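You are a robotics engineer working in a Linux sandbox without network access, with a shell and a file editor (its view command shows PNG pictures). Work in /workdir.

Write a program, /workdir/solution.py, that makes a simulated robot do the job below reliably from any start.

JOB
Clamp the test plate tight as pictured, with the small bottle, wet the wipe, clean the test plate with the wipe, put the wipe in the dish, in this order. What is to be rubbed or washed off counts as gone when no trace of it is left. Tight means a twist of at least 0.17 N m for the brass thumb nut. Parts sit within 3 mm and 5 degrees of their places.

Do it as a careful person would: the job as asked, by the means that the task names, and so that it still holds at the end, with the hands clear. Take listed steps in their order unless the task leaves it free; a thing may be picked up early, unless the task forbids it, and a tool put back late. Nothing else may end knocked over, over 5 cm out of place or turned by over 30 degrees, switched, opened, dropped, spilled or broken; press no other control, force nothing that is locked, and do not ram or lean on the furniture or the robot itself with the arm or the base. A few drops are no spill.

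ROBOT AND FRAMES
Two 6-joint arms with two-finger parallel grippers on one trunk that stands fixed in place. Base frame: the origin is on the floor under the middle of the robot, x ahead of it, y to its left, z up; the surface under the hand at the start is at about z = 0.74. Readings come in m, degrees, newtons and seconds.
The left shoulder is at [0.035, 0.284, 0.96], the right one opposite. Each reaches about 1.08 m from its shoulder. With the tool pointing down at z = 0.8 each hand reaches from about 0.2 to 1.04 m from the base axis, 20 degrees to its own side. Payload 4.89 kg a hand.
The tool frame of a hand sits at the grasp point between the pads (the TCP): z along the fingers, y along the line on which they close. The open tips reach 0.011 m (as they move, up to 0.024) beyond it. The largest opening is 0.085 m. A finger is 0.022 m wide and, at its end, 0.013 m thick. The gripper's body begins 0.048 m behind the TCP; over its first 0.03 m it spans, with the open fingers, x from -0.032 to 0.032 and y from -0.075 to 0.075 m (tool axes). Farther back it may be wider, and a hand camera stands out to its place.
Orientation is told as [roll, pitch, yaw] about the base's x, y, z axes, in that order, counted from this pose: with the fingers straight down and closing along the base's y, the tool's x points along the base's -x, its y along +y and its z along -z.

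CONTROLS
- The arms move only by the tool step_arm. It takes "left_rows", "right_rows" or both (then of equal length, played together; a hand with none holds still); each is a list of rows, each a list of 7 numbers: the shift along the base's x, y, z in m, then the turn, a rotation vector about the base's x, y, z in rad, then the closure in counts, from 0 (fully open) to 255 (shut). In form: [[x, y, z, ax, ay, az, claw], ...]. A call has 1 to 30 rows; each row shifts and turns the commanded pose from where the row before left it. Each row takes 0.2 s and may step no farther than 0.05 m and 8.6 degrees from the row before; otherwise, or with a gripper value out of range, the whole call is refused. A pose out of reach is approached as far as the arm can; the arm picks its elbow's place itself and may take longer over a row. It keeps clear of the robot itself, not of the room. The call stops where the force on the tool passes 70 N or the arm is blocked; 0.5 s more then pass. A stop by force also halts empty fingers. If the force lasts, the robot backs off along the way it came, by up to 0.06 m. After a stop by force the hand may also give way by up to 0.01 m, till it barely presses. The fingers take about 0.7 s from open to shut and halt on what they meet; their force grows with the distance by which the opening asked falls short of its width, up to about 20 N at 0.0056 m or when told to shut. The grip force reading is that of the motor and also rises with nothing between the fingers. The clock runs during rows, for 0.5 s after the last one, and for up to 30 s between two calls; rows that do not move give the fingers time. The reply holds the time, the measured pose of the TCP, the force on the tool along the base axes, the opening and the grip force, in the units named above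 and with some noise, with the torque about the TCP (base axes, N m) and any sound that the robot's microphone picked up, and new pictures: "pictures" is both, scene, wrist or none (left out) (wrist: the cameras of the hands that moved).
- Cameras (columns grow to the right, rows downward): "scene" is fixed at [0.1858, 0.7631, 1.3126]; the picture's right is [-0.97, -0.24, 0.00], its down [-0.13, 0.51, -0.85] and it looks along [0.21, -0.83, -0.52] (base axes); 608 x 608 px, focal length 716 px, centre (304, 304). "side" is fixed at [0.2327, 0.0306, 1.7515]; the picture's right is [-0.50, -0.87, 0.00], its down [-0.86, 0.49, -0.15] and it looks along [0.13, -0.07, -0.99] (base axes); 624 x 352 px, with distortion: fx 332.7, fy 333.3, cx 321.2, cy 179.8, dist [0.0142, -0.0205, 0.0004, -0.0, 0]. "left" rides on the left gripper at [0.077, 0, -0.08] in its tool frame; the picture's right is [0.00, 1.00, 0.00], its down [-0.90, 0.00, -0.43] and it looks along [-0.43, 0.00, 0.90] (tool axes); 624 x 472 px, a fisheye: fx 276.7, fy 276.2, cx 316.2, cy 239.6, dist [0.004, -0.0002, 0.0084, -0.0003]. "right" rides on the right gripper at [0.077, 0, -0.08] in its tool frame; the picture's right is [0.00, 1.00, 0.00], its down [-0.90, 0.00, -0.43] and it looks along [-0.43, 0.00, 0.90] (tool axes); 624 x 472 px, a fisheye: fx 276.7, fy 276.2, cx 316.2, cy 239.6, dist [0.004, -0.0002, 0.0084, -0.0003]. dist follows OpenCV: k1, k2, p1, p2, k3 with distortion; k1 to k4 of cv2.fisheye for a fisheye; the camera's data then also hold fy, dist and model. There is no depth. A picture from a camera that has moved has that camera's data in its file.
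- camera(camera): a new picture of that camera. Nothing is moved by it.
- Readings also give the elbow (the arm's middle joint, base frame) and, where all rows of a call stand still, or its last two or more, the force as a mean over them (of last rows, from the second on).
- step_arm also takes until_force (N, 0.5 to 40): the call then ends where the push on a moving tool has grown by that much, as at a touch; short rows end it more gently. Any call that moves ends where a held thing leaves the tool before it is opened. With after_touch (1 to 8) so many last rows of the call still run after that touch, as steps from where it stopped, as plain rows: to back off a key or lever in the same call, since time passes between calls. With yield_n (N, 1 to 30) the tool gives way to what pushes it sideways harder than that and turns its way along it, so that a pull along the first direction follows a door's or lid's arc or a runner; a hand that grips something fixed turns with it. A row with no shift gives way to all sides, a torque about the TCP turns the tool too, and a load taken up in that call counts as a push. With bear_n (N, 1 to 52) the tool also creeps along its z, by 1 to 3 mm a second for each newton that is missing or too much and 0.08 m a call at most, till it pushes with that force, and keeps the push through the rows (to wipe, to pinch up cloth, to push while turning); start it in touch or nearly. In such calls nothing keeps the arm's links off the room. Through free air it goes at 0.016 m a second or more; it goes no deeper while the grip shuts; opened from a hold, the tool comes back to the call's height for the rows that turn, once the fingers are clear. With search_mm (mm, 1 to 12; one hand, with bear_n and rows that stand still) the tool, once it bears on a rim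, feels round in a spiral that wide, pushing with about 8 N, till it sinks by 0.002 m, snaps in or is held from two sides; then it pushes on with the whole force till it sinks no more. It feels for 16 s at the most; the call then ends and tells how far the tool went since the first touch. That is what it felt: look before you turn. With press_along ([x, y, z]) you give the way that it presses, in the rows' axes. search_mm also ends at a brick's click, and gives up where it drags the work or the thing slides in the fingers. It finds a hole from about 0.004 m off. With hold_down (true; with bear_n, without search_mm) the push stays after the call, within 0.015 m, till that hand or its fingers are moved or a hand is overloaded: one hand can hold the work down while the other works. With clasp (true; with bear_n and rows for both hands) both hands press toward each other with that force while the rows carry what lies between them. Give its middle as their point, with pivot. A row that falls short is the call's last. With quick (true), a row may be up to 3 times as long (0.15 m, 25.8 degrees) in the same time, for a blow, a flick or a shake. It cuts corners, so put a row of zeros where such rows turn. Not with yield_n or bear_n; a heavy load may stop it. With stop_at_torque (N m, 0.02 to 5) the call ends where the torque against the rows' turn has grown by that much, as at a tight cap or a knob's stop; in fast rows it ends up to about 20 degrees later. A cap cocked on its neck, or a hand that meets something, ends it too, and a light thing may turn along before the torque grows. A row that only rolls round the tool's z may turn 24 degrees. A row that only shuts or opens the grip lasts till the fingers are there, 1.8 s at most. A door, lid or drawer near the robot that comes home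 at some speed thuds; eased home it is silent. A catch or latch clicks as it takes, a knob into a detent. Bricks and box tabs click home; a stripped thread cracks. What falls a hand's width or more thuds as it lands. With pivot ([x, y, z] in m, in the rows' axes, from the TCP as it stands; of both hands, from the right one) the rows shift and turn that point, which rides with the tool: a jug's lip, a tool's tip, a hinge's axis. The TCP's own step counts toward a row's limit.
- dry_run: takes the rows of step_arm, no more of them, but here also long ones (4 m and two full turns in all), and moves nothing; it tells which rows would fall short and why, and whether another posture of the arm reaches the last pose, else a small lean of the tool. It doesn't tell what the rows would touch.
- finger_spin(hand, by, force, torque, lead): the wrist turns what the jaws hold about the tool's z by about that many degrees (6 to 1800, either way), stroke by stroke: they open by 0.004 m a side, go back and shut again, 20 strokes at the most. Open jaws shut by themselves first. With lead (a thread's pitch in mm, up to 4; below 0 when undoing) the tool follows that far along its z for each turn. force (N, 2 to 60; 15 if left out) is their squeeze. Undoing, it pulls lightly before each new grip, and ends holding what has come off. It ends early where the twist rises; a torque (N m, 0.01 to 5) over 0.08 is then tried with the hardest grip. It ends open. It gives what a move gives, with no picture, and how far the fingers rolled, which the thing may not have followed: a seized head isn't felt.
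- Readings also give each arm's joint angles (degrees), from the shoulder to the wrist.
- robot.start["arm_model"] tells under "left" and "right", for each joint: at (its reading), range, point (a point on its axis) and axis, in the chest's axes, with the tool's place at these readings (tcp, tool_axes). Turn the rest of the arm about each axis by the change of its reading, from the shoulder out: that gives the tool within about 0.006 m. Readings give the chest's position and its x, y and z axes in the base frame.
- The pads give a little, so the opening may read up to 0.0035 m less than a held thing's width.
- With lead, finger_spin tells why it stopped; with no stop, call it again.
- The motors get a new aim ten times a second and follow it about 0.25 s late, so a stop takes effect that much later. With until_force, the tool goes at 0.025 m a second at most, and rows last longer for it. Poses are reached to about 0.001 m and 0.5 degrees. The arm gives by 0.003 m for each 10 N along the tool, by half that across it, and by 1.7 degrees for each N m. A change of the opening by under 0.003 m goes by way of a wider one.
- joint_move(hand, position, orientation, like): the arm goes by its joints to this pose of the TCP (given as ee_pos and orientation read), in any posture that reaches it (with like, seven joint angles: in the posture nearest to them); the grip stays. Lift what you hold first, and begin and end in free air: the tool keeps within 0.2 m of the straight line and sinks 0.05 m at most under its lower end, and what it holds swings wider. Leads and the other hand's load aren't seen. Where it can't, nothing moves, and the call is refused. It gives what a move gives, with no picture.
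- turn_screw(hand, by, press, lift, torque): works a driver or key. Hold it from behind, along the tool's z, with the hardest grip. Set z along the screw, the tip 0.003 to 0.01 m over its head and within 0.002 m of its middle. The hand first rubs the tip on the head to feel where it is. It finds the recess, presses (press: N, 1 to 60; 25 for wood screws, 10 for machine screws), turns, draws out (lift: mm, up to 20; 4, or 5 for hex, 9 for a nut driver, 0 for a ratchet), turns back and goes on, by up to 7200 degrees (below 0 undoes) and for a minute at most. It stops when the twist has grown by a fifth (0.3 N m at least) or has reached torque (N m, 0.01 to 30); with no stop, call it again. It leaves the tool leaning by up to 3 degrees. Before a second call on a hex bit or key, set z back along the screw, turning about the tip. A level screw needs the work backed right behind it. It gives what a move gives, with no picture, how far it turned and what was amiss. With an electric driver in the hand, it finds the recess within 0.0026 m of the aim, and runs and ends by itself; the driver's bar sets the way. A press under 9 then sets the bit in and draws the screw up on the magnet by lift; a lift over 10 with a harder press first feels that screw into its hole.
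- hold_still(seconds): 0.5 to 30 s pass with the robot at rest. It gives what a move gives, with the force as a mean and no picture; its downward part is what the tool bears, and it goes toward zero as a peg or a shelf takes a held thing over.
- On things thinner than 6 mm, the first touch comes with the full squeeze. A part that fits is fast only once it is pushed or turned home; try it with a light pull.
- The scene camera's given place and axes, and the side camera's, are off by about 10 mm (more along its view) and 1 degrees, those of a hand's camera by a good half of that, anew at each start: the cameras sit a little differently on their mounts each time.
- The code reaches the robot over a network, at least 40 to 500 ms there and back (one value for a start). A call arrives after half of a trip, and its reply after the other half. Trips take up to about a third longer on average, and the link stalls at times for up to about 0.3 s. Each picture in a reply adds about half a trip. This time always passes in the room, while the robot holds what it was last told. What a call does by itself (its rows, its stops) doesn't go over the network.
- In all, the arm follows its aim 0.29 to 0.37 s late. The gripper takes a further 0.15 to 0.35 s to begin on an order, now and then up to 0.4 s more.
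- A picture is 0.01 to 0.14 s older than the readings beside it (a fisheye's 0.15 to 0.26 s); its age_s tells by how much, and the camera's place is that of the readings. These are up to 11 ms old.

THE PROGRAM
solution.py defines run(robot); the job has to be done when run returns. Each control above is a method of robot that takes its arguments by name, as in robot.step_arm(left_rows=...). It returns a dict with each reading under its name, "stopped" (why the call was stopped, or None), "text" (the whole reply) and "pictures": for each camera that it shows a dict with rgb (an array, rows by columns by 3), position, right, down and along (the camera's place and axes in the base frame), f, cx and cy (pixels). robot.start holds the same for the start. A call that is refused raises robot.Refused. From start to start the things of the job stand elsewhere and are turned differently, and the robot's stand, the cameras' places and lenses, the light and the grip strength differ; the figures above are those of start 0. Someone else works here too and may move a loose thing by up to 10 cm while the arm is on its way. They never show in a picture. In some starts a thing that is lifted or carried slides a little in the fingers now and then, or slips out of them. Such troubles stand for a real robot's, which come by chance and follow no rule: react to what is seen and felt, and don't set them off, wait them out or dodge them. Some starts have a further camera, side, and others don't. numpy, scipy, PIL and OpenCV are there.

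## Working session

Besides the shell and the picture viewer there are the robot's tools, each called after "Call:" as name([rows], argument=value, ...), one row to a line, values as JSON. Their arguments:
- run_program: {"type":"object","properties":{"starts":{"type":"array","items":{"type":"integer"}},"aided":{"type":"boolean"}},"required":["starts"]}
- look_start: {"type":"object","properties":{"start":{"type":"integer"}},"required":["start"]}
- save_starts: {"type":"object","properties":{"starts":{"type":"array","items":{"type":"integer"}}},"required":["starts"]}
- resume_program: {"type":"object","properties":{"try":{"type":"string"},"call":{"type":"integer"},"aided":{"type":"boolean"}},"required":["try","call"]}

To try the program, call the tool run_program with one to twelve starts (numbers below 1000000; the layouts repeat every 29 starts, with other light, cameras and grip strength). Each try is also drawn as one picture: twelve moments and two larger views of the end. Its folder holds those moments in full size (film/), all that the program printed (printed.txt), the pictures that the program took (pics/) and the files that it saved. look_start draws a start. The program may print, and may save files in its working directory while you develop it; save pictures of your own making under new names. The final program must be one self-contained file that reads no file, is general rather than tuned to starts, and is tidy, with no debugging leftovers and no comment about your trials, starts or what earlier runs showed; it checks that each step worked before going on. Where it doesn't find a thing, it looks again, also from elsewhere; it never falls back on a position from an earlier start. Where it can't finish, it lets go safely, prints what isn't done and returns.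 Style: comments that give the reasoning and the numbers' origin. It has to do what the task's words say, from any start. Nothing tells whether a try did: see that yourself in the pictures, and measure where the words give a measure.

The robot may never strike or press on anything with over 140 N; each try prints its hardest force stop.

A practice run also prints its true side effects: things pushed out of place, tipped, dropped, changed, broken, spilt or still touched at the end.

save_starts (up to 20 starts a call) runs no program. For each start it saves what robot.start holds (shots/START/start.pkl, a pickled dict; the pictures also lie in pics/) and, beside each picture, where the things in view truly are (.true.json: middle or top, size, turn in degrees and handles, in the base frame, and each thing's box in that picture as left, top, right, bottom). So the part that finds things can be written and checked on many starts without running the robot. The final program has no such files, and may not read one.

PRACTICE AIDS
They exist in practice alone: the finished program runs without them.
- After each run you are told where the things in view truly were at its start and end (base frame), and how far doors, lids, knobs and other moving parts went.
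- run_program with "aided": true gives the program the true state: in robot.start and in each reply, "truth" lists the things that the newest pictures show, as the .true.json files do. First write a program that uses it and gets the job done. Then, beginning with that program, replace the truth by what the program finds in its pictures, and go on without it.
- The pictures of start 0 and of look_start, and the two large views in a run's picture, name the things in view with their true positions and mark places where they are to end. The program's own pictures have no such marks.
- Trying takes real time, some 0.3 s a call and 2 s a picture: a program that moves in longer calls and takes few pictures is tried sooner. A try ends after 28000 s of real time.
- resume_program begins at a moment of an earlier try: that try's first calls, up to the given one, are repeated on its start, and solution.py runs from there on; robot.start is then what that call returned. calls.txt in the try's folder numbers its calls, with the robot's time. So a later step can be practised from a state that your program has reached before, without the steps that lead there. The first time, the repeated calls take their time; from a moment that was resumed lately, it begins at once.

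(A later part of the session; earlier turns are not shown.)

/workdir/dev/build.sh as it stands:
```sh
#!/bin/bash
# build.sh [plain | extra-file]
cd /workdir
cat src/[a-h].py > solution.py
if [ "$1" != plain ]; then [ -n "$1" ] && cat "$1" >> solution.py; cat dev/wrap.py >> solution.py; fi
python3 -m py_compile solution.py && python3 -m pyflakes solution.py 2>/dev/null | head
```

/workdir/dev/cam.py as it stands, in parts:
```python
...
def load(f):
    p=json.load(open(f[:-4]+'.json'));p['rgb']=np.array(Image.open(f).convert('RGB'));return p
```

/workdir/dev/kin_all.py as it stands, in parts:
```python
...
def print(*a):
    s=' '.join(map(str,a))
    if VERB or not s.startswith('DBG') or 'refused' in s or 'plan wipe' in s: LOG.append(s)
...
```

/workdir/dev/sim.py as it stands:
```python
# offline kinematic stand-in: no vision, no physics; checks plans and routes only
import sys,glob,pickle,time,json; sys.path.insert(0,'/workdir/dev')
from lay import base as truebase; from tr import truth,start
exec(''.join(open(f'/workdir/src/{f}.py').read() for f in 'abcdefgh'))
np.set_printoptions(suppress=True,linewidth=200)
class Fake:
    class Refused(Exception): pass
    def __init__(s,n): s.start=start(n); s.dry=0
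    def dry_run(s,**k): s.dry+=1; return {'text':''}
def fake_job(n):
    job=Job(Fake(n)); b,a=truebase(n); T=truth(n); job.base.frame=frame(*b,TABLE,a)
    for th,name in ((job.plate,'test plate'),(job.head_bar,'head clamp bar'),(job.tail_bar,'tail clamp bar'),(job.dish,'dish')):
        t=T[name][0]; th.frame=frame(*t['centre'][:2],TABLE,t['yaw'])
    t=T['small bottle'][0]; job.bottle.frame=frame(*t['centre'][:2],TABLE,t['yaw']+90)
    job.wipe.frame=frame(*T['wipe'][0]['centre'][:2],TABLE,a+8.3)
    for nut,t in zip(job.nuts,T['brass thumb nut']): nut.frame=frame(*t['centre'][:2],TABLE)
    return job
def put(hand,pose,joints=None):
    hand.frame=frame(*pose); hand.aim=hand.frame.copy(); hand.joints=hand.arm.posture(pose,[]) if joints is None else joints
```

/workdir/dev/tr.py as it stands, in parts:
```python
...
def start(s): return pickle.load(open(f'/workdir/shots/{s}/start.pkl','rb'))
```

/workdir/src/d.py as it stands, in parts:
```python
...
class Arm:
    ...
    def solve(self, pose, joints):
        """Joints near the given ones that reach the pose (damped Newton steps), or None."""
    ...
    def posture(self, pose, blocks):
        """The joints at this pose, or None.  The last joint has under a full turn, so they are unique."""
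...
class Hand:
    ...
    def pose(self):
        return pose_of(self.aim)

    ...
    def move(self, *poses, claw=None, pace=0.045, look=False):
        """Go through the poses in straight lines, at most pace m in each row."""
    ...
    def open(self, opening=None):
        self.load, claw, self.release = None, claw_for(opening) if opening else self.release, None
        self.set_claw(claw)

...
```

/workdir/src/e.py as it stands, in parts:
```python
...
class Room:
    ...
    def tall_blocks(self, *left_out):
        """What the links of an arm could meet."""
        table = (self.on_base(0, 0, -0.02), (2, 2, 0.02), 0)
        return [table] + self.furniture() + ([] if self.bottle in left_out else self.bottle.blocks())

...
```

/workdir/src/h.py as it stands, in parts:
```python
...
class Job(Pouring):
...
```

```bash
cd /workdir; cat src/g.py; cat src/b.py
```

```text
# ---------------------------------------------------------------- the bottle

NOZZLE = 0.153
# Round the body from the side, the fingers 30 degrees below level.  The hand can then turn the
# bottle over by pitching alone, and the camera under it passes 33 mm over the table.
SIDE_GRIP = frame(z=0.085, pitch=-60) @ frame(z=0.005)


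class Pouring(Handling):
    """Moving the bottle, and wetting the wipe with it.  It is always set down turned as it was."""

    def __init__(self, robot):
        super().__init__(robot)
        self.shifted, self.dry, self.squirts = np.zeros(3), None, 0

    def bottle_spots(self, keep_clear, farthest=1.0):
        """Costs and frames of free spots on the table, those nearest to the bottle's own place first."""
        home = self.bottle.frame.copy()
        home[:3, 3] -= self.shifted
        around, spots = self.blocks(self.bottle), []
        for radius in (0, 0.015, 0.03, 0.06, 0.09, 0.12, 0.16, 0.2, 0.3):
            for turn in np.arange(0, 2 * np.pi, 0.02 / radius if radius else 7):
                F = frame(radius * np.cos(turn), radius * np.sin(turn)) @ home
                x, y, _ = local(self.base.frame, F[:3, 3])
                room = gap(carried(F, self.bottle.balls), around)
                # Its foot stays on the table, whose edges run 0.11 m before the base's middle and 0.29 m to its right.
                if radius <= farthest and (radius == 0 or x > -0.08 and y > -0.26 and room > 0.006):
                    if room > -0.003 and gap(keep_clear, self.bottle.blocks(F)) > 0.012:
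                        spots.append((3 * radius + 0.5 * (radius > 0.035) + 0.3 * cramped(room / 2), F))
        return sorted(spots, key=lambda spot: spot[0])[:25]

    def pours(self):
        """Costs and legs that turn the bottle over by 140 degrees, its nozzle staying over the wipe."""
        balls = np.r_[gripper_balls(0.05), carried(inv(SIDE_GRIP), self.bottle.balls[:-1])]
        around, out = self.blocks(self.bottle) + self.tall_blocks()[:1], []
        for yaw in range(-180, 180, 15):
            # The jet leaves aslant and lands 24 mm farther on.  The first pose stands back to see the wipe.
            over, leg = frame(*self.wipe.frame[:2, 3], TABLE, yaw) @ frame(-0.024), []
            for tilt, lowest in ((0, 0.225), (30, 0.19), (60, 0.15), (90, 0.1), (115, 0.06), (140, 0.038)):
                pose = pose_of(over @ frame(0 if tilt else -0.02, 0, lowest, 0, tilt) @ frame(z=-NOZZLE) @ SIDE_GRIP)
                more = [z for z in (0, 0.01, 0.02, 0.04) if gap(swept([raised(pose, z)], balls), around) > 0.015]
                leg += [raised(pose, z) for z in more[:1]]
            if len(leg) == 6 and gap(swept(leg, balls), around) > 0.008:
                out.append((30 * more[0], leg))
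        return out

    def squeeze(self, force):
        """Tighten the grip on the bottle to this force.  The pads meet it at 110 counts; the motor heeds steps of 2."""
        hand = self.hand
        while hand.grip < force and hand.claw < 134:
            hand.play([np.zeros(6)] * 3, [hand.claw + 2] * 3)
            print("DBG squeeze", hand.claw, hand.grip, self.strength)

    def grasp_bottle(self, half):
        """Close on the bottle with 9 N or more, lest it swing; if asked, with just half the strength.

        The grip rises in tenths of the strength up to six tenths, then in fifths.  Five tenths
        thus leave one small step for the squirt.  At times they are skipped; then it starts anew.
        """
        hand, force = self.hand, max(9, 0.45 * self.strength)
        hand.close([90, 110])
        self.squeeze(force)
        skipped = hand.claw
        for less in (1, 2, 3, 1, 2, 3):
            if not half or hand.grip < max(0.55 * self.strength, 13):
                break
            hand.set_claw(110)
            hand.play(np.zeros((3, 6)), [skipped - less] * 3)
            print("DBG squeeze", hand.claw, hand.grip, self.strength)
            self.squeeze(force)

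    def take_bottle(self, spots, pours=((0, None),)):
        """Choose a hand, a side, a way to pour and a spot, and pick up the bottle; gives the last two."""
        bottle, options = self.bottle, []
        around, fingers = self.blocks(bottle), gripper_balls(0.085)
        for side in range(-180, 180, 15):
            grip = frame(yaw=side) @ SIDE_GRIP

            def reach_in(cost, F):
                leg = [pose_of(F @ grip @ frame(z=back)) for back in (0.08, 0)]
                room = self.room_at(leg, fingers, around + bottle.blocks(F))
                return [(cost + cramped(room), leg, F)] if room > 0.001 else []

            # The open lid must not hang down into the wipe: it takes up to 20 mm more if it points ahead.
            # Pointing back, it comes close to the hand.
            lid, lid_back = np.clip(np.cos(np.radians([side, side + 180])), 0, 1)
            for cost, take, _ in reach_in(0.3 * lid_back, bottle.frame):
                puts = sorted((put for spot in spots for put in reach_in(*spot)), key=lambda put: put[0])[:4]
                for (more, put, F), (most, pour), hand in itertools.product(puts, pours, self.hands):
                    pour = pour and [raised(pose, 0.02 * lid) for pose in pour]
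                    legs = [take] + ([pour + pour[-2::-1]] if pour else []) + [put[::-1]]
                    strain = sum(hand.arm.strain(leg[0]) for leg in legs) / 2
                    total = cost + more + most + strain + (0.6 * lid if pour else 0)
                    options.append((total, hand, legs, (pour, F)))
        legs, choice = self.choose(options, [bottle])
        if legs is None:
            raise Trouble("no way to take the bottle")
        print(f"DBG plan bottle {self.hand.side}", *[leg[0].round(3) for leg in legs])
        hand, (before, grip) = self.hand, legs[0]
        self.travel(before, claw=0, look=True)
        self.see_cap()
        hand.move(grip, pace=0.015)
        self.grasp_bottle(half=choice[0] is not None)
        print(f"DBG grasp {hand.claw} {hand.opening} {hand.grip}")
        if abs(hand.opening - 0.049) > 0.004 or hand.grip < 6:
            bottle.lose(bottle.frame)
            raise Trouble("the bottle is not between the fingers")
        hand.take(bottle)
        hand.lift(0.02, pace=0.008)
        return choice

    def see_cap(self):
        """From the side, the cap shows if the bottle stands upright where it should."""
        view = self.last_view()
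        s, h = np.meshgrid(np.arange(-0.027, 0.028, 0.002), np.arange(0.135, 0.144, 0.002))
        facing = frame(*self.bottle.frame[:3, 3], self.hand.pose[3])
        navy = navy_tone(view.colours(place(facing, np.stack([0 * s, s, h], -1)))[0])
        # The lid may show on one side of it.
        inside, beside = navy[abs(s) < 0.011].mean(), min(navy[s > 0.021].mean(), navy[s < -0.021].mean())
        print(f"DBG cap {inside:.2f} {beside:.2f}")
        if inside < 0.6 or beside > 0.55:
            self.bottle.lose(self.bottle.frame)
            raise Trouble("the bottle is not where it should be")

    def put_bottle(self, F):
        """Set the bottle down, and keep count of how far this program has moved it in all."""
        self.shifted += F[:3, 3] - self.bottle.frame[:3, 3]
        self.bottle.frame = F
        self.set_down(F)
        self.look_at(self.bottle, 0.26)
        self.shifted += self.bottle.frame[:3, 3] - F[:3, 3]

    def shift_bottle(self, needed):
        """Move the bottle out of the balls that a hand needs, and at once out of the way of the nuts."""
        self.look_at(self.bottle, 0.26)
        spin = carried(self.base.frame, np.array([(STUD_X, y, 0.13, 0.1) for y in (-STUD_Y, STUD_Y)]))
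        spots = self.bottle_spots(np.r_[needed, spin]) + [(cost + 0.7, F) for cost, F in self.bottle_spots(needed)]
        self.put_bottle(self.take_bottle(spots)[1])

    def return_bottle(self):
        if np.linalg.norm(self.shifted) > 0.035:
            self.look_at(self.bottle, 0.26)
            self.put_bottle(self.take_bottle(self.bottle_spots(np.zeros((1, 4)), 0.035))[1])

    def wipe_colours(self, view):
        """The colours of those spots on the flat wipe that a picture shows."""
        u, v = np.mgrid[-0.03:0.031:0.004, -0.03:0.031:0.004]
        hand, spots = self.hand, place(self.wipe.frame, np.stack([u, v, 0 * u + 0.004], -1))
        rgb, seen = view.colours(spots)
        if hand.load:
            body = frame(*(hand.frame @ hand.hold)[:3, 3], hand.pose[3]) @ frame(z=0.06), (0.025, 0.023, 0.06), 0
            seen &= ~hidden(spots.reshape(-1, 3), view.camera[:3, 3], [body]).reshape(seen.shape)
        if seen.mean() < 0.2:
            raise Trouble("the wipe is out of sight")
        return rgb[seen]

    def squirt(self):
        """Turn the bottle over above the wipe and squeeze it one step harder.

        It gives 1.25 ml for each newton more, so 2.5 to 5 ml, and the wipe holds 5.
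        """
        self.look_at(self.bottle, 0.26)
        self.look_at(self.wipe, 0.22)
        over_wipe = carried(self.wipe.frame, np.array([(0, 0, 0.1, 0.065)]))
        spots = self.bottle_spots(over_wipe, 0.035) + self.bottle_spots(over_wipe)
        pour, spot = self.take_bottle(spots, self.pours())
        hand = self.hand
        self.travel(pour[0], look=True, pace=0.025)
        # From here the wipe is often overexposed, which takes away a third of its tone.
        print("DBG cover", grey_tone(self.wipe_colours(self.last_view())).mean(), len(self.wipe_colours(self.last_view())))
        if np.mean(grey_tone(self.wipe_colours(self.last_view())) > 0.3) < 0.85:
            raise Trouble("the wipe is not under the bottle")
        hand.move(*pour[1:], pace=0.025)
        self.squeeze(max(hand.grip + 0.03 * self.strength, 0.55 * self.strength))
        self.squirts += 1
        hand.move(*pour[-2::-1], pace=0.025)
        self.put_bottle(spot)

    def wipe_shade(self, hands=None):
        """How bright the darker part of the wipe is, compared with the table."""
        shades = self.wipe_colours(self.look_at(self.wipe, 0.22, hands)).mean(1)
        print("DBG shades from above", self.hand.side, np.percentile(shades, [10, 25, 50, 75, 90]).round(2))
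        return np.percentile(shades, 25)

    def wet_wipe(self):
        """Wet the wipe, and see with the same camera that it has turned darker; soaked, it is so by 30 %."""
        self.dry = self.dry or (self.wipe_shade(), self.hand)
        while not self.squirts or self.wipe_shade([self.dry[1]]) > 0.95 * self.dry[0]:
            if self.squirts == 3:
                raise Trouble("the wipe stays dry")
            self.squirt()


# ---------------------------------------------------------------- pictures

class View:
    """A picture of a hand's fisheye camera."""

    def __init__(self, picture, hand, hand_frame, opening):
        self.rgb = picture["rgb"].astype(np.float32)
        self.hand, self.hand_frame, self.opening = hand, hand_frame, opening
        u, _, vt = np.linalg.svd(np.array([picture["right"], picture["down"], picture["along"]]).T)
        self.given = np.eye(4)
        self.given[:3, :3], self.given[:3, 3] = u @ vt, picture["position"]
        self.focal = np.array([picture["f"], picture["fy"]])
        self.centre = np.array([picture["cx"], picture["cy"]])
        self.dist = picture["dist"]
        self.table_colour = None

    @property
    def camera(self):
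        F = self.given @ self.hand.mount
        F[:2, 3] -= self.hand.bias
        return F

    def project(self, points, camera=None):
        p = local(self.camera if camera is None else camera, points)
        r = np.hypot(p[..., 0], p[..., 1]) + 1e-12
        t = np.arctan2(r, p[..., 2])
        t = t * np.polyval([*self.dist[::-1], 1], t * t)
        return p[..., :2] * (t / r)[..., None] * self.focal + self.centre

    def free_pixels(self, margin=0.003):
        """Mask of the pixels that are inside the lens circle and not hidden by the fingers."""
        rows, cols = self.rgb.shape[:2]
        mask = np.zeros((rows, cols), np.uint8)
        cv2.circle(mask, (cols // 2, rows // 2), int(0.48 * cols), 1, -1)
        mask[:4] = mask[-4:] = 0
        balls = gripper_balls(self.opening)
        balls = balls[balls[:, 2] < 0.09]
        centres = place(self.hand_frame, balls[:, :3])
        distance = np.linalg.norm(centres - self.camera[:3, 3], axis=1)
        for (u, v), r in zip(self.project(centres), (balls[:, 3] + margin) / distance * self.focal[0]):
            cv2.circle(mask, (int(u), int(v)), int(r + 1), 0, -1)
        return mask

    def sample(self, pixels, image=None):
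        """Colours (or the values of another image) at an array of pixels."""
        grid = pixels.astype(np.float32).reshape(-1, pixels.shape[-2], 2)
        out = cv2.remap(self.rgb if image is None else image, grid, None, cv2.INTER_LINEAR)
        return out.reshape(pixels.shape[:-1] + out.shape[2:])

    def colours(self, points):
        """Colours at world points, divided by the table's, and which of the points are seen."""
        pixels = self.project(points)
        return self.sample(pixels) / self.table_colour, self.sample(pixels, self.free_pixels()) > 0

    def balance(self, base):
        """Take the table's colour from the ground round the base, most of which is bare."""
        x, y = np.meshgrid(np.arange(-0.11, 0.26, 0.008), np.arange(-0.29, 0.42, 0.008))
        ground = np.stack([x, y, 0 * x], -1)[(abs(x) > 0.11) | (abs(y) > 0.145)]
        pixels = self.project(place(base, ground))
        rgb = self.sample(pixels)[self.sample(pixels, self.free_pixels()) > 0] + 1
        tint = rgb / rgb.mean(1, keepdims=True)
        if self.hand.tint is None:
            self.hand.tint = np.median(tint, 0)
        bare = np.abs(tint - self.hand.tint).max(1) < 0.04
        if bare.sum() > 40:
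            self.hand.brightness = np.median(rgb[bare].mean(1))
        self.table_colour = (self.hand.tint * self.hand.brightness).astype(np.float32)


# ---------------------------------------------------------------- fitting edges

# Weights on the table-balanced (r, g, b) that are higher inside a thing than round it.
DARK, RED, BLUE, YELLOW = (-1 / 3, -1 / 3, -1 / 3), (1, -1, 0), (-1, 0, 1), (0.5, 0.5, -1)
ANY = (0, 0, 0)  # for an edge whose background may be lighter or darker


def edge_points(xy, normal, z, colour, wall=0.0, fillet=0.0):
    """Rows of: point on a top edge, level outward normal, colour weights, wall, fillet.

    Where the camera sees the wall under an edge, the outline is the wall's foot.  A wall of
    nan means that the edge is used only where it is the outline itself.
    """
    return np.array([[*p, z, *n, 0, *colour, wall, fillet] for p, n in zip(xy, normal)])


def rectangle(x0, x1, y0, y1, z, colour, spacing=0.004, **more):
    xy, normal = [], []
    for a, b, n in (((x0, y0), (x1, y0), (0, -1)), ((x0, y1), (x1, y1), (0, 1)),
                    ((x0, y0), (x0, y1), (-1, 0)), ((x1, y0), (x1, y1), (1, 0))):
        length = np.hypot(b[0] - a[0], b[1] - a[1])
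        count, corner = max(10, int(length / spacing)), min(0.2, 0.008 / length)
        xy += [np.add(a, t * np.subtract(b, a)) for t in np.linspace(corner, 1 - corner, count)]
        normal += [n] * count
    return edge_points(xy, normal, z, colour, **more)


def circle(x, y, radius, z, colour, count=32, **more):
    turn = np.linspace(0, 2 * np.pi, count, endpoint=False)
    normal = np.stack([np.cos(turn), np.sin(turn)], 1)
    return edge_points(normal * radius + (x, y), normal, z, colour, **more)


def outline(edges, F, view, blockers):
    """The edge points that this view should show, moved onto the outline (in the frame F)."""
    eye = local(F, view.camera[:3, 3])
    point, normal, wall, fillet = edges[:, :3].copy(), edges[:, 3:6], edges[:, 9], edges[:, 10]
    facing = ((eye - point) * normal).sum(1)
    point[:, 2] -= np.where(facing > 0, np.nan_to_num(wall), 0)
    # On a rounded edge the outline lies where the ray grazes the rounding.
    graze = np.cross(point - eye, np.cross([0, 0, 1], normal))
    graze *= np.sign((graze * normal).sum(1, keepdims=True)) / np.linalg.norm(graze, axis=1, keepdims=True)
    point += fillet[:, None] * (graze - normal - [0, 0, 1])
    world = place(F, point)
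    seen = view.sample(view.project(world), view.free_pixels()) > 0
    seen &= ~(np.isnan(wall) & (facing > -0.01)) & ~hidden(world, view.camera[:3, 3], blockers)
    return point[seen], normal[seen], edges[seen, 6:9]


def hidden(points, eye, blockers):
    """Which points lie behind one of the blocks."""
    out = np.zeros(len(points), bool)
    rays = points - eye
    length = (rays ** 2).sum(1)
    for F, half, radius in blockers:
        start, size = local(F, eye), np.add(half, radius + 0.001)
        near = start @ start - (rays @ (F[:3, 3] - eye)) ** 2 / length < size @ size
        ray = rays[near] @ F[:3, :3] + 1e-12
        a, b = (-size - start) / ray, (size - start) / ray
        out[near] |= np.minimum(a, b).max(1) < np.minimum(np.maximum(a, b).min(1), 1)
    return out


def find_edges(view, F, point, normal, colour, reach):
    """Look across each edge point, up to reach to both sides, for the strongest colour step.

    Gives the pixels found, the pixel normals and which steps are clear enough to count.
    """
    pixel = view.project(place(F, point))
    along = view.project(place(F, point + 0.001 * np.cross([0, 0, 1], normal))) - pixel
    out = view.project(place(F, point + 0.001 * normal)) - pixel
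    along /= np.linalg.norm(along, axis=1, keepdims=True)
    across = along[:, ::-1] * [1, -1]
    per_mm = (across * out).sum(1)
    across *= np.sign(per_mm)[:, None]
    window = np.clip(abs(per_mm) * reach * 1000, 1.5, 30)
    s = np.arange(-int(window.max()) - 5, int(window.max()) + 5.1, 0.5)
    line = pixel[:, None] + across[:, None] * s[:, None]
    rgb = sum(view.sample(line + side * along[:, None]) for side in (-1, 0, 1)) / 3 / view.table_colour
    change, s = rgb[:, :-4] - rgb[:, 4:], s[2:-2]
    step = np.where(colour.any(1, keepdims=True), (change * colour[:, None]).sum(2), abs(change).mean(2))
    best = np.where(abs(s) <= window[:, None], step, -9).argmax(1)
    near = best[:, None] + np.arange(-4, 5)
    values = np.take_along_axis(step, near, 1)
    peak = values[:, 4]
    weight = np.clip(values - 0.5 * peak[:, None], 0, None) + 1e-9
    shift = (weight * s[near]).sum(1) / weight.sum(1)
    clear = (peak > 0.05) & (peak >= values[:, 2:7].max(1))
    return pixel + across * shift[:, None], across, clear


def fit(edges, F, views, spread, reach=0.006, blockers=()):
    """Move the frame F till the edges lie on those in the views.

    spread tells how far F may be off along and about its own axes (m, rad; zero holds it).
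    Six more entries let the mount of the views' camera be fitted too.  Gives the new frame and
    the share of the visible edges that were found in place: of those that face x or of those
    that face y, whichever is less, as a bar shifted along itself still matches with its sides.
    """
    spread = np.r_[spread, np.zeros(12 - len(spread))]
    free, x = np.flatnonzero(spread), np.zeros(12)

    def misses(x, found):
        at, mount = F @ twist(x[:6]), twist(x[6:])
        return np.concatenate([((view.project(place(at, point), view.camera @ mount) - pixel) * across).sum(1)
                               for view, point, pixel, across in found])

    shown = [(view, *outline(edges, F, view, blockers)) for view in views]
    shown = [item for item in shown if len(item[1])]
    mount_before = views[0].hand.mount
    for window in np.geomspace(reach, 0.0007, 5):
        views[0].hand.mount = mount_before @ twist(x[6:])
        steps = [find_edges(view, F @ twist(x[:6]), *rest, window) for view, *rest in shown]
        views[0].hand.mount = mount_before
        found = [(view, point[clear], pixel[clear], across[clear])
                 for (view, point, _, _), (pixel, across, clear) in zip(shown, steps)]
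        if sum(len(item[1]) for item in found) < 12:
            return F, 0.0
        for _ in range(4):
            # Gauss-Newton with Cauchy weights, so that stray edges count for little.
            miss = misses(x, found)
            J = np.stack([(misses(x + 1e-5 * np.eye(12)[i], found) - miss) / 1e-5 for i in free], 1)
            weight = 1 / (1 + (miss / max(0.4, 1.5 * np.median(abs(miss)))) ** 2)
            prior = 1 / spread[free] ** 2
            x[free] -= np.linalg.solve((J.T * weight) @ J + np.diag(prior), J.T @ (weight * miss) + prior * x[free])
    views[0].hand.mount = mount_before @ twist(x[6:])
    good = np.concatenate([clear for _, _, clear in steps])
    good[good] = abs(misses(x, found)) < 1.5
    facing = np.concatenate([normal[:, :2] for _, _, normal, _ in shown]) ** 2
    return F @ twist(x[:6]), (good @ facing / (facing.sum(0) + 1)).min()
```

```bash
cd /workdir; ls runs | tail -20; ls runs/053* ; cat dev/kin_all.py
```

```text
050_start14
050_start16
050_start4
050_start7
051_start13
051_start16
052_start16
052_start7
053_start36
053_start38
053_start40
053_start41
053_start44
053_start45
053_start46
053_start50
053_start51
053_start53
053_start54
053_start57
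runs/053_start36:
calls.txt
dbg.txt
film
film.png
fits.pkl
patch_207.png
patch_215.png
patch_225.png
patch_230.png
patch_252.png
patch_273.png
pics
printed.txt
solution.py

runs/053_start38:
calls.txt
dbg.txt
film
film.png
fits.pkl
patch_228.png
patch_236.png
patch_246.png
patch_251.png
patch_272.png
patch_293.png
pics
printed.txt
solution.py

runs/053_start40:
calls.txt
dbg.txt
film
film.png
fits.pkl
patch_399.png
patch_409.png
patch_421.png
patch_426.png
patch_447.png
pics
printed.txt
solution.py

runs/053_start41:
calls.txt
dbg.txt
film
film.png
fits.pkl
patch_231.png
patch_239.png
patch_249.png
patch_254.png
patch_275.png
pics
printed.txt
solution.py

runs/053_start44:
calls.txt
dbg.txt
film
film.png
fits.pkl
patch_256.png
patch_264.png
patch_274.png
patch_279.png
patch_300.png
pics
printed.txt
solution.py

runs/053_start45:
calls.txt
dbg.txt
film
film.png
fits.pkl
patch_243.png
patch_251.png
patch_261.png
patch_266.png
patch_293.png
pics
printed.txt
solution.py

runs/053_start46:
calls.txt
dbg.txt
film
film.png
fits.pkl
pics
printed.txt
solution.py

runs/053_start50:
calls.txt
dbg.txt
film
film.png
fits.pkl
patch_195.png
patch_203.png
patch_213.png
patch_218.png
patch_239.png
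pics
printed.txt
solution.py

runs/053_start51:
calls.txt
dbg.txt
film
film.png
fits.pkl
patch_199.png
patch_209.png
patch_221.png
patch_226.png
patch_247.png
pics
printed.txt
solution.py

runs/053_start53:
calls.txt
dbg.txt
film
film.png
fits.pkl
patch_286.png
patch_294.png
patch_304.png
patch_309.png
patch_330.png
pics
printed.txt
solution.py

runs/053_start54:
calls.txt
dbg.txt
film
film.png
fits.pkl
pics
printed.txt
solution.py

runs/053_start57:
calls.txt
dbg.txt
film
film.png
fits.pkl
patch_232.png
patch_240.png
patch_250.png
patch_255.png
patch_284.png
patch_310.png
patch_338.png
patch_367.png
patch_398.png
patch_425.png
patch_452.png
patch_479.png
patch_507.png
patch_510.png
patch_518.png
pics
printed.txt
solution.py
# whole job on a kinematic stand-in: python3 dev/kin_all.py 0 1 2 ...
exec(open('/workdir/dev/sim.py').read())
import builtins,traceback
LOG=[]
def print(*a):
    s=' '.join(map(str,a))
    if VERB or not s.startswith('DBG') or 'refused' in s or 'plan wipe' in s: LOG.append(s)
VERB='-v' in sys.argv
def play(s,steps,claws=None,look=False,**o):
    if claws is not None: s.claw=claws[-1]
    s.opening=max(np.interp(s.claw,[0,100,150,200,255],[.085,.052,.035,.018,0]),WIDTH.get(s.load.name,0) if s.load else 0); s.grip=9 if s.claw>110 else 0
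    if s.load is JOB.bottle or (110<=s.claw<=136 and abs(s.pose[4])>20): s.opening=.0487; s.grip=(s.claw-110)*1.25
    for st in steps:
        s.aim=stepped(s.aim,np.array(st,float)); j=s.arm.solve(pose_of(s.aim),s.joints)
        if j is None: raise Trouble('sim: unreachable %s'%pose_of(s.aim).round(3))
        s.joints=j; d=np.degrees(j)
        if np.any(d<s.arm.limits[:,0]-4) or np.any(d>s.arm.limits[:,1]+4): LOG.append(f'  limit {s.side} {d.round()} {sys._getframe(2).f_code.co_name}')
        s.frame=s.aim.copy()
        if s.load is JOB.wipe and abs(st[5])>.01: LOG.append('  TURN with wipe')
        if s.load is not JOB.bottle and abs(s.pose[4])<20:
            g=gap(carried(s.frame,s.balls()),JOB.bottle.blocks()+JOB.furniture())
            if g<0.002: LOG.append(f'  close to tall {g:.3f} {sys._getframe(2).f_code.co_name}')
    CNT[0]+=len(steps)
    return False
WIDTH={'bottle':.0487,'nut':.025,'silver bar':.022,'red bar':.018}
def lower(s,depth,force=2.5,pace=.001):
    if force==4: s.play([[0,0,-depth,0,0,0]]); return False
    z=s.frame[2,3]-tip_depth(s.opening)
    if s.load and s.load is not JOB.wipe: z=(s.frame@s.hold)[2,3]
    x,y,_=local(JOB.base.frame,s.frame[:3,3]); floor=TABLE+(PLATE_TOP if abs(x)<.1 and abs(y)<.135 else 0)
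    s.play([[0,0,-min(depth,z-floor),0,0,0]]); return True
Hand.play=play; Hand.lower=lower; Hand.note0=Hand.note
class FV:
    def colours(s,p): return np.ones(p.shape)*[.8,1,1.2],np.ones(p.shape[:-1],bool)
def see_wipe(s):
    if s.wipe in s.things: return
    h,pose,_=s.lookouts[0]; s.use(h); s.travel(pose,claw=0)
    u,v=np.mgrid[-.042:.042:.002,-.03:.03:.002]; m=abs(v)<.018+.25*abs(u)
    s.patch=place(frame(*s.wipe.frame[:3,3],YAW[0]),np.stack([u,v,0*u],-1)[m]); s.wipe.frame=frame(*s.wipe.frame[:2,3],TABLE,yaw_of(s.base.frame))
YAW=[0]; gather0=Hand.gather
def gather(s,w): YAW[0]=s.pose[3]; gather0(s,w)
Hand.gather=gather; Job.see_wipe=see_wipe
def shade(s,hands=None): s.look_at(s.wipe,.22,hands); return .6 if s.squirts else 1
Job.wipe_shade=shade
Job.last_view=lambda s:FV(); Job.check=lambda s,*a:None; Job.measure_hold=lambda s:None; Job.see_cap=lambda s:None; Job.find=lambda s,*a:None
turn_to_lid=lambda F,v:F
def shades(s,v): s.k=getattr(s,'k',0)+1; return np.ones(3)*(1 if s.k<3 else .6)
Job.wipe_shades=shades
def press(s,F,f): s.travel(raised(pose_of(F),.044),claw=255); return 0
Job.press=press
def smear(s): s.look_down(s.on_base(0,-.01,PLATE_TOP),.14); return 0
Job.smear=smear
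def see_nut(s,nut,stud,v): nut.frame=stud.copy()
Job.see_nut=see_nut
Job.free_plate0=Job.free_plate
def chk(s,thing,*a):
    if thing is s.plate and s.wedge()[0]>0: s.plate.frame[:3,3]+=s.wedge()[1][:3,0]*.01
Job.check=chk
def spin(s,**k):
    h=JOB.hand; return {'stopped':'torque asked'}
Fake.finger_spin=spin
def note(s,r):
    if 'stopped' in r and len(r)==1: s.reply=r; s.opening=.037
    else: s.note0(r); s.reply={**r,'left_ft_force':0,'right_ft_force':0}
Hand.note=note
_spin=Fake.finger_spin
shift0=Job.shift_bottle
def shift(s,n): shift0(s,n); LOG.append(f'  shifted bottle {(s.shifted*1e3).round()}')
Job.shift_bottle=shift
for n in [int(a) for a in sys.argv[1:] if a!='-v']:
    JOB=job=fake_job(n); job.strength=30; LOG.clear(); CNT=[0]; t0=time.time(); out=[]
    for h in job.hands: put(h,np.array([.38,.55*h.sign,1.15,0,0]))
    for name,step in (('plate',job.mount_plate),('head',job.mount_head_bar),('nutL',lambda:job.fasten(STUD_Y)),('nutR',lambda:job.fasten(-STUD_Y)),('tail',job.mount_tail_bar),('wet',job.wet_wipe),('clean',job.clean_plate),('stow',job.stow_wipe),('back',job.return_bottle),('park',job.park)):
        t=time.time()
        for h in job.hands: h.reply.update(left_ft_force=0,right_ft_force=0)
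        try: ok=job.persist(step,3)
        except Exception: LOG.append(traceback.format_exc()); ok=False
        out.append(f'{name}:{job.hand.side[0]}{"" if ok else " FAIL"}{time.time()-t:.0f}')
        if not ok: break
    builtins.print(n,' '.join(out),'rows',CNT[0],'shift',(job.shifted[:2]*1e3).round(),flush=True)
    seen=set()
    for l in LOG:
        k=l if 'plan wipe' in l else l.split()[0]+l.split()[-1]
        if VERB or k not in seen: builtins.print('    ',l[:1500]); seen.add(k)
```

```bash
cd /workdir; head -40 runs/053_start54/dbg.txt | cut -c1-230; echo ....; grep -n -A22 "plan nut" runs/053_start46/dbg.txt | cut -c1-230 | head -60; cat dev/sim.py
```

```text
[13 p7 28s] DBG calibrate right q=0.95 base [ 0.4024  0.0498  0.74    0.0621 -0.    ] bias [-0.78 -0.23]
[13 p7 28s] DBG find bottle merit 0.53 [   0.5282    0.0045    0.74   -155.9379   -0.    ]
[19 p10 42s] DBG calibrate right q=0.98 base [ 0.4023  0.0499  0.74    0.0098 -0.    ] bias [-0.62 -0.23]
[30 p15 65s] DBG calibrate left q=0.98 base [ 0.4021  0.0501  0.74   -0.1238 -0.    ] bias [-0.77  0.  ]
[36 p18 78s] DBG calibrate left q=0.98 base [ 0.402   0.0502  0.74   -0.0723 -0.    ] bias [-0.79 -0.01]
[36 p18 78s] DBG find bottle merit 0.54 [   0.5279    0.0037    0.74   -160.0723   -0.    ]
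[36 p18 78s] DBG find red bar merit 0.87 [ 0.5388  0.3498  0.74   91.5032 -0.    ]
[36 p18 78s] DBG find plate merit 0.72 [ 0.3582  0.3424  0.74   94.5036 -0.    ]
[36 p18 78s] DBG find dish merit 0.84 [  0.5737  -0.148    0.74   177.3425  -0.    ]
[36 p18 78s] DBG find wipe merit 0.38 [ 0.3518 -0.1604  0.74    7.9664 -0.    ]
[36 p18 78s] DBG find silver bar merit 0.75 [ 0.4814  0.3424  0.74   86.7665 -0.    ]
[36 p18 78s] DBG find nut merit 0.94 [ 0.6002 -0.0097  0.74   -0.0723 -0.    ]
[36 p18 78s] DBG find nut merit 0.88 [ 0.6363  0.2203  0.74   -0.0723 -0.    ]
[36 p18 78s] DBG wedge 0.0000
[40 p18 112s] DBG refused right [([0.28, 0.34, 0.89, 94.5, 0.0], False), ([0.48, 0.05, 0.78, -90.07, -0.0], True)]
[43 p18 112s] DBG refused right [([0.28, 0.34, 0.89, -85.5, 0.0], False), ([0.48, 0.05, 0.78, 89.93, -0.0], True)]
[46 p18 112s] DBG refused right [([0.28, 0.32, 0.89, 94.5, 0.0], False), ([0.48, 0.07, 0.78, -90.07, -0.0], True)]
[49 p18 112s] DBG refused right [([0.28, 0.32, 0.89, -85.5, 0.0], False), ([0.48, 0.07, 0.78, 89.93, -0.0], True)]
[52 p18 112s] DBG refused right [([0.28, 0.36, 0.89, 94.5, 0.0], False), ([0.48, 0.03, 0.78, -90.07, -0.0], True)]
[55 p18 112s] DBG refused right [([0.28, 0.36, 0.89, -85.5, 0.0], False), ([0.48, 0.03, 0.78, 89.93, -0.0], True)]
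[55 p18 112s] Trouble: no way to take the plate
[55 p18 112s] DBG wedge 0.0000
[58 p18 112s] DBG refused right [([0.28, 0.34, 0.89, -85.5, 0.0], False), ([0.48, 0.05, 0.78, 90.01, -0.0], True)]
[61 p18 112s] DBG refused right [([0.28, 0.34, 0.89, 94.5, 0.0], False), ([0.48, 0.05, 0.78, -89.99, -0.0], True)]
[64 p18 112s] DBG refused right [([0.28, 0.32, 0.89, 94.5, 0.0], False), ([0.48, 0.07, 0.78, -89.99, -0.0], True)]
[67 p18 112s] DBG refused right [([0.28, 0.32, 0.89, -85.5, 0.0], False), ([0.48, 0.07, 0.78, 90.01, -0.0], True)]
[70 p18 112s] DBG refused right [([0.28, 0.36, 0.89, 94.5, 0.0], False), ([0.48, 0.03, 0.78, -89.99, -0.0], True)]
[73 p18 112s] DBG refused right [([0.28, 0.36, 0.89, -85.5, 0.0], False), ([0.48, 0.03, 0.78, 90.01, -0.0], True)]
[73 p18 112s] Trouble: no way to take the plate
[73 p18 112s] DBG wedge 0.0000
[76 p18 112s] DBG refused right [([0.28, 0.34, 0.89, -85.5, 0.0], False), ([0.48, 0.05, 0.78, 90.01, -0.0], True)]
[79 p18 112s] DBG refused right [([0.28, 0.34, 0.89, 94.5, 0.0], False), ([0.48, 0.05, 0.78, -89.99, -0.0], True)]
[82 p18 112s] DBG refused right [([0.28, 0.32, 0.89, 94.5, 0.0], False), ([0.48, 0.07, 0.78, -89.99, -0.0], True)]
[85 p18 112s] DBG refused right [([0.28, 0.32, 0.89, -85.5, 0.0], False), ([0.48, 0.07, 0.78, 90.01, -0.0], True)]
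[88 p18 112s] DBG refused right [([0.28, 0.36, 0.89, -85.5, 0.0], False), ([0.48, 0.03, 0.78, 90.01, -0.0], True)]
[91 p18 112s] DBG refused right [([0.28, 0.36, 0.89, 94.5, 0.0], False), ([0.48, 0.03, 0.78, -89.99, -0.0], True)]
[91 p18 112s] Trouble: no way to take the plate
[91 p18 112s] DBG wedge 0.0000
[94 p18 112s] DBG refused right [([0.28, 0.34, 0.89, 94.5, 0.0], False), ([0.48, 0.05, 0.78, -89.99, -0.0], True)]
[97 p18 112s] DBG refused right [([0.28, 0.36, 0.89, -85.5, 0.0], False), ([0.48, 0.03, 0.78, 90.01, -0.0], True)]
....
35:[93 p29 284s] DBG plan nut right pick [  0.573   0.187   0.77  179.993  -0.   ] put [   0.406    0.06     0.806 -179.985   -0.   ] open 0.037
36-[94 p30 291s] DBG check nut q=0.67 moved [0.2 0.  0. ] 0.00
37-[95 p31 293s] DBG check nut q=0.97 moved [-0.1 -0.3  0. ] 0.00
38-[100 p32 302s] DBG hold nut q=0.93 reach 0.003 [  0.1   0.  -30.1] [-179.81    0.3 ] roll 0.20 op 0.0239 f 37.3
39-[101 p33 305s] DBG hold nut q=0.93 reach 0.003 [  0.4  -0.2 -30.1] [-179.81    0.3 ] roll 0.20 op 0.0239 f 36.7
40-[103 p33 308s] DBG thread nut try 0 touched True sunk 0.9 at [-0.52 -0.07  6.5 ] yaw 0.09 F [0.5, 0.8, -0.8]
41-[104 p33 352s] DBG spin None 720.0 5 [ 0.4059  0.0601  0.8043  0.093  -1.    ] 0.0
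42-[105 p34 358s] DBG nut q=0.97 [ 0.13 -0.06  4.27]
43-[107 p34 427s] DBG spin None 1080.0 7 [ 0.4059  0.0602  0.801  -0.0044 -0.5   ] 0.0
44-[108 p35 434s] DBG nut q=0.97 [ 0.14 -0.07  1.36]
45-[110 p35 464s] DBG spin the twist at the wrist rose to the torque asked for 361.0 4 [ 0.4053  0.0595  0.8024 31.0986  0.4   ] 0.0
46-[111 p36 470s] DBG nut q=0.97 [0.12 0.06 0.55]
47:[114 p36 472s] DBG plan nut right pick [   0.386   -0.164    0.77  -105.007   -0.   ] put [   0.406   -0.06     0.806 -179.985   -0.   ] open 0.037
48-[116 p37 484s] DBG check nut q=0.97 moved [-0.1  0.4  0. ] 0.00
49-[117 p38 486s] DBG check nut q=0.97 moved [ 0.4 -0.4  0. ] 0.00
50-[122 p39 496s] DBG hold nut q=0.87 reach 0.003 [  0.6  -0.2 -29.8] [104.99   0.03] roll -0.10 op 0.0249 f 37.0
51-[124 p40 506s] DBG hold nut q=0.94 reach 0.003 [  1.   -0.3 -29.8] [104.99   0.03] roll -0.10 op 0.0249 f 37.4
52-[126 p40 509s] DBG thread nut try 0 touched True sunk -0.0 at [-0.04  2.41  7.4 ] yaw 0.29 F [0.4, -0.1, 0.8]
53-[127 p40 533s] DBG spin the grip shut on nothing 300.0 2 [ 0.4123 -0.0607  0.805  60.0995 -0.1   ] 36.8
54-[128 p41 538s] DBG nut q=0.00 [0.  0.  3.5]
55-[128 p41 538s] Trouble: the nut is not on its stud
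56-[131 p42 543s] DBG nut q=0.17 [  0.18  -0.02 -10.84]
57-[133 p43 546s] DBG find nut merit 0.49 [ 0.426  -0.0401  0.756   0.0149 -0.    ]
58-[133 p43 546s] Trouble: no way to take the nut
59-[133 p43 546s] Trouble: no way to take the nut
60-[133 p43 546s] Trouble: no way to take the nut
61-[133 p43 546s] Trouble: no way to take the nut
62-[133 p43 546s] Trouble: no way to take the nut
63-[133 p43 546s] Trouble: no way to take the nut
64-[133 p43 546s] Trouble: no way to take the nut
65-[133 p43 546s] Trouble: no way to take the nut
66-[133 p43 546s] Trouble: no way to take the nut
67-[134 p43 556s] Not done: tighten the right nut; click the red bar on; wet the wipe; clean the plate; put the wipe in the dish; see that the red bar still holds
68-[134 p43 556s] DBG cpu 87
# offline kinematic stand-in: no vision, no physics; checks plans and routes only
import sys,glob,pickle,time,json; sys.path.insert(0,'/workdir/dev')
from lay import base as truebase; from tr import truth,start
exec(''.join(open(f'/workdir/src/{f}.py').read() for f in 'abcdefgh'))
np.set_printoptions(suppress=True,linewidth=200)
class Fake:
    class Refused(Exception): pass
    def __init__(s,n): s.start=start(n); s.dry=0
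    def dry_run(s,**k): s.dry+=1; return {'text':''}
def fake_job(n):
    job=Job(Fake(n)); b,a=truebase(n); T=truth(n); job.base.frame=frame(*b,TABLE,a)
    for th,name in ((job.plate,'test plate'),(job.head_bar,'head clamp bar'),(job.tail_bar,'tail clamp bar'),(job.dish,'dish')):
        t=T[name][0]; th.frame=frame(*t['centre'][:2],TABLE,t['yaw'])
    t=T['small bottle'][0]; job.bottle.frame=frame(*t['centre'][:2],TABLE,t['yaw']+90)
    job.wipe.frame=frame(*T['wipe'][0]['centre'][:2],TABLE,a+8.3)
    for nut,t in zip(job.nuts,T['brass thumb nut']): nut.frame=frame(*t['centre'][:2],TABLE)
    return job
def put(hand,pose,joints=None):
    hand.frame=frame(*pose); hand.aim=hand.frame.copy(); hand.joints=hand.arm.posture(pose,[]) if joints is None else joints
```

Call:
save_starts(starts=[54,46])

```text
shots/54: start.pkl, pics/000_scene.true.json, pics/000_right.true.json, pics/000_left.true.json, pics/000_side.true.json
shots/46: start.pkl, pics/000_scene.true.json, pics/000_right.true.json, pics/000_left.true.json, pics/000_side.true.json
```

```bash
cd /workdir; grep -n "" runs/053_start54/calls.txt | sed -n 37,42p | cut -c1-900; echo; sed -n 120,130p runs/053_start46/calls.txt | cut -c1-900; cat > dev/t27.py <<'E'
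exec(open('/workdir/dev/sim.py').read())
job=fake_job(54)
for h in job.hands:
    print(h.side,'shoulder',h.arm.points[:2].round(3),h.arm.limits.tolist())
    for yaw in (94.5,-85.5):
      for p in ([.283,.337,.89,yaw,0],[.283,.337,.768,yaw,0],[.477,.05,.78,yaw-184.5,0]):
        j=h.arm.solve(np.array(p),h.arm.rest)
        print(p,None if j is None else np.degrees(j).round(), h.arm.posture(np.array(p),job.tall_blocks()) is not None)
print(job.robot.start['arm_model']['left']['range'])
E
python3 dev/t27.py
```

```text
37:37 112.5 s step_arm
38:38 112.7 s dry_run
39:39 113.1 s dry_run
40:40 113.4 s dry_run
41:41 113.8 s dry_run
42:42 114.1 s dry_run

120 492.1 s step_arm
121 493.7 s step_arm
122 495.6 s step_arm
123 502.7 s step_arm
124 505.6 s step_arm
125 507.1 s step_arm
126 509.1 s step_arm
127 532.9 s finger_spin
128 537.6 s step_arm
129 539.4 s step_arm
130 540.3 s dry_run
right shoulder [[ 0.06  -0.42   0.96 ]
 [-0.009 -0.3    0.96 ]] [[-166.0, 166.0], [-91.0, 108.0], [15.0, 153.0], [-62.0, 269.0], [28.0, 152.0], [-171.0, 171.0]]
[0.283, 0.337, 0.89, 94.5, 0] [ 64.  46.  62. 108.  90. -31.] True
[0.283, 0.337, 0.768, 94.5, 0] [ 64.  54.  68. 121.  90. -31.] True
[0.477, 0.05, 0.78, -90.0, 0] [ 36.  35. 102. 137.  90. 126.] True
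[0.283, 0.337, 0.89, -85.5, 0] [ 64.  46.  62. 108.  90. 149.] True
[0.283, 0.337, 0.768, -85.5, 0] [ 64.  54.  68. 121.  90. 149.] True
[0.477, 0.05, 0.78, -270.0, 0] [ 36.  35. 102. 137.  90. -54.] True
left shoulder [[0.06  0.42  0.96 ]
 [0.104 0.289 0.96 ]] [[-166.0, 166.0], [-91.0, 108.0], [15.0, 153.0], [-62.0, 269.0], [28.0, 152.0], [-171.0, 171.0]]
[0.283, 0.337, 0.89, 94.5, 0] [-14. -38. 152. 115.  90.  81.] True
[0.283, 0.337, 0.768, 94.5, 0] [-14.  -3. 165. 163.  90.  81.] False
[0.477, 0.05, 0.78, -90.0, 0] [ 28.  29. 114. 143.  90. -62.] True
[0.283, 0.337, 0.89, -85.5, 0] [-14. -38. 152. 115.  90. -99.] True
[0.283, 0.337, 0.768, -85.5, 0] [-14.  -2. 166. 163.  90. -99.] False
[0.477, 0.05, 0.78, -270.0, 0] [ 28.  28. 114. 143.  90. 118.] True
[[-170.0, 170.0], [-95.0, 112.0], [0.0, 0.0], [2.0, 164.0], [-66.0, 273.0], [-170.0, 170.0], [-175.0, 175.0]]
```

View /workdir/runs/053_start54/film.png

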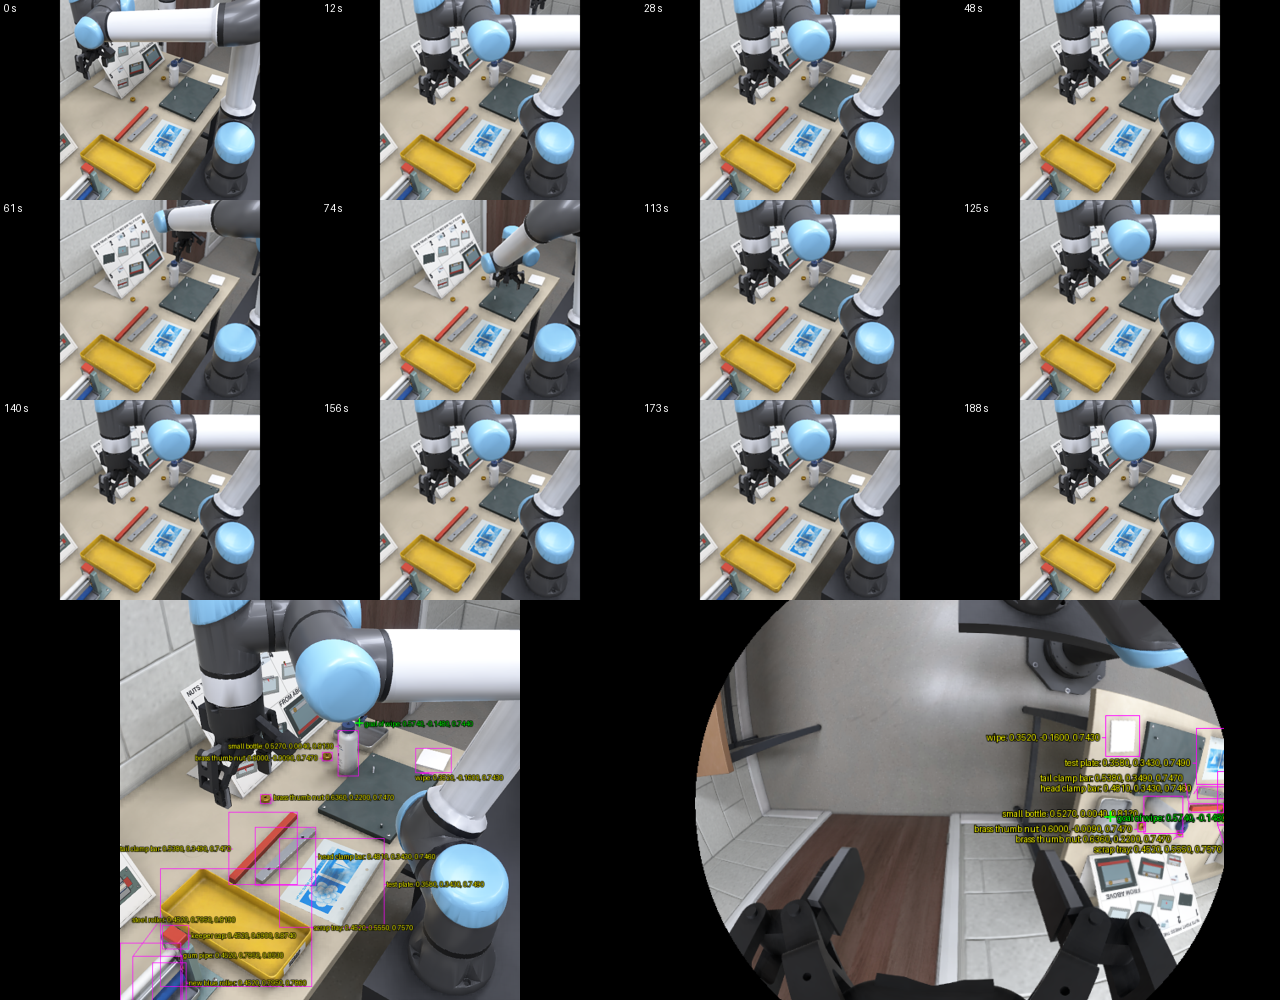

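```bash
cd /workdir; cat > dev/x_reach.py <<'E'

def run(robot):
    import pickle
    robot.start.update({k: v for k, v in pickle.load(open('/workdir/shots/54/start.pkl', 'rb')).items() if k not in robot.start}) if 'arm_model' not in robot.start else None
    job = Job(robot); R, L = job.hands
    print('poses', R.pose.round(3), L.pose.round(3))
    def ask(hand, *poses):
        steps = hand.steps([np.array(p, float) for p in poses], 0.15, 40)
        t = robot.dry_run(**{hand.side + "_rows": [[*s.tolist(), 0] for s in steps]})['text']
        print(hand.side, poses[-1], len(steps), t[:330].replace('\n', ' '))
    for park in (None, (0.3, 0.75, 1.2, 0, 0), (0.15, 0.85, 1.25, 60, 0)):
        if park: L.move(np.array(park, float)); print('parked', L.pose.round(3))
        for pitch in (0, 15, -15):
            ask(R, (.4, 0, 1.0, 0, 0), (.283, .337, .97, 94.5, pitch), (.283, .337, .768, 94.5, pitch))
    L.move(np.array((.38, .55, 1.15, 0, 0)))
    R.move(np.array((.38, -.55, 1.15, 0, 0)))
    for pitch in (0, 15, -15, 25, -25):
        ask(L, (.283, .337, .97, 94.5, pitch), (.283, .337, .768, 94.5, pitch))
E
dev/build.sh dev/x_reach.py
```

```text
(no output)
```

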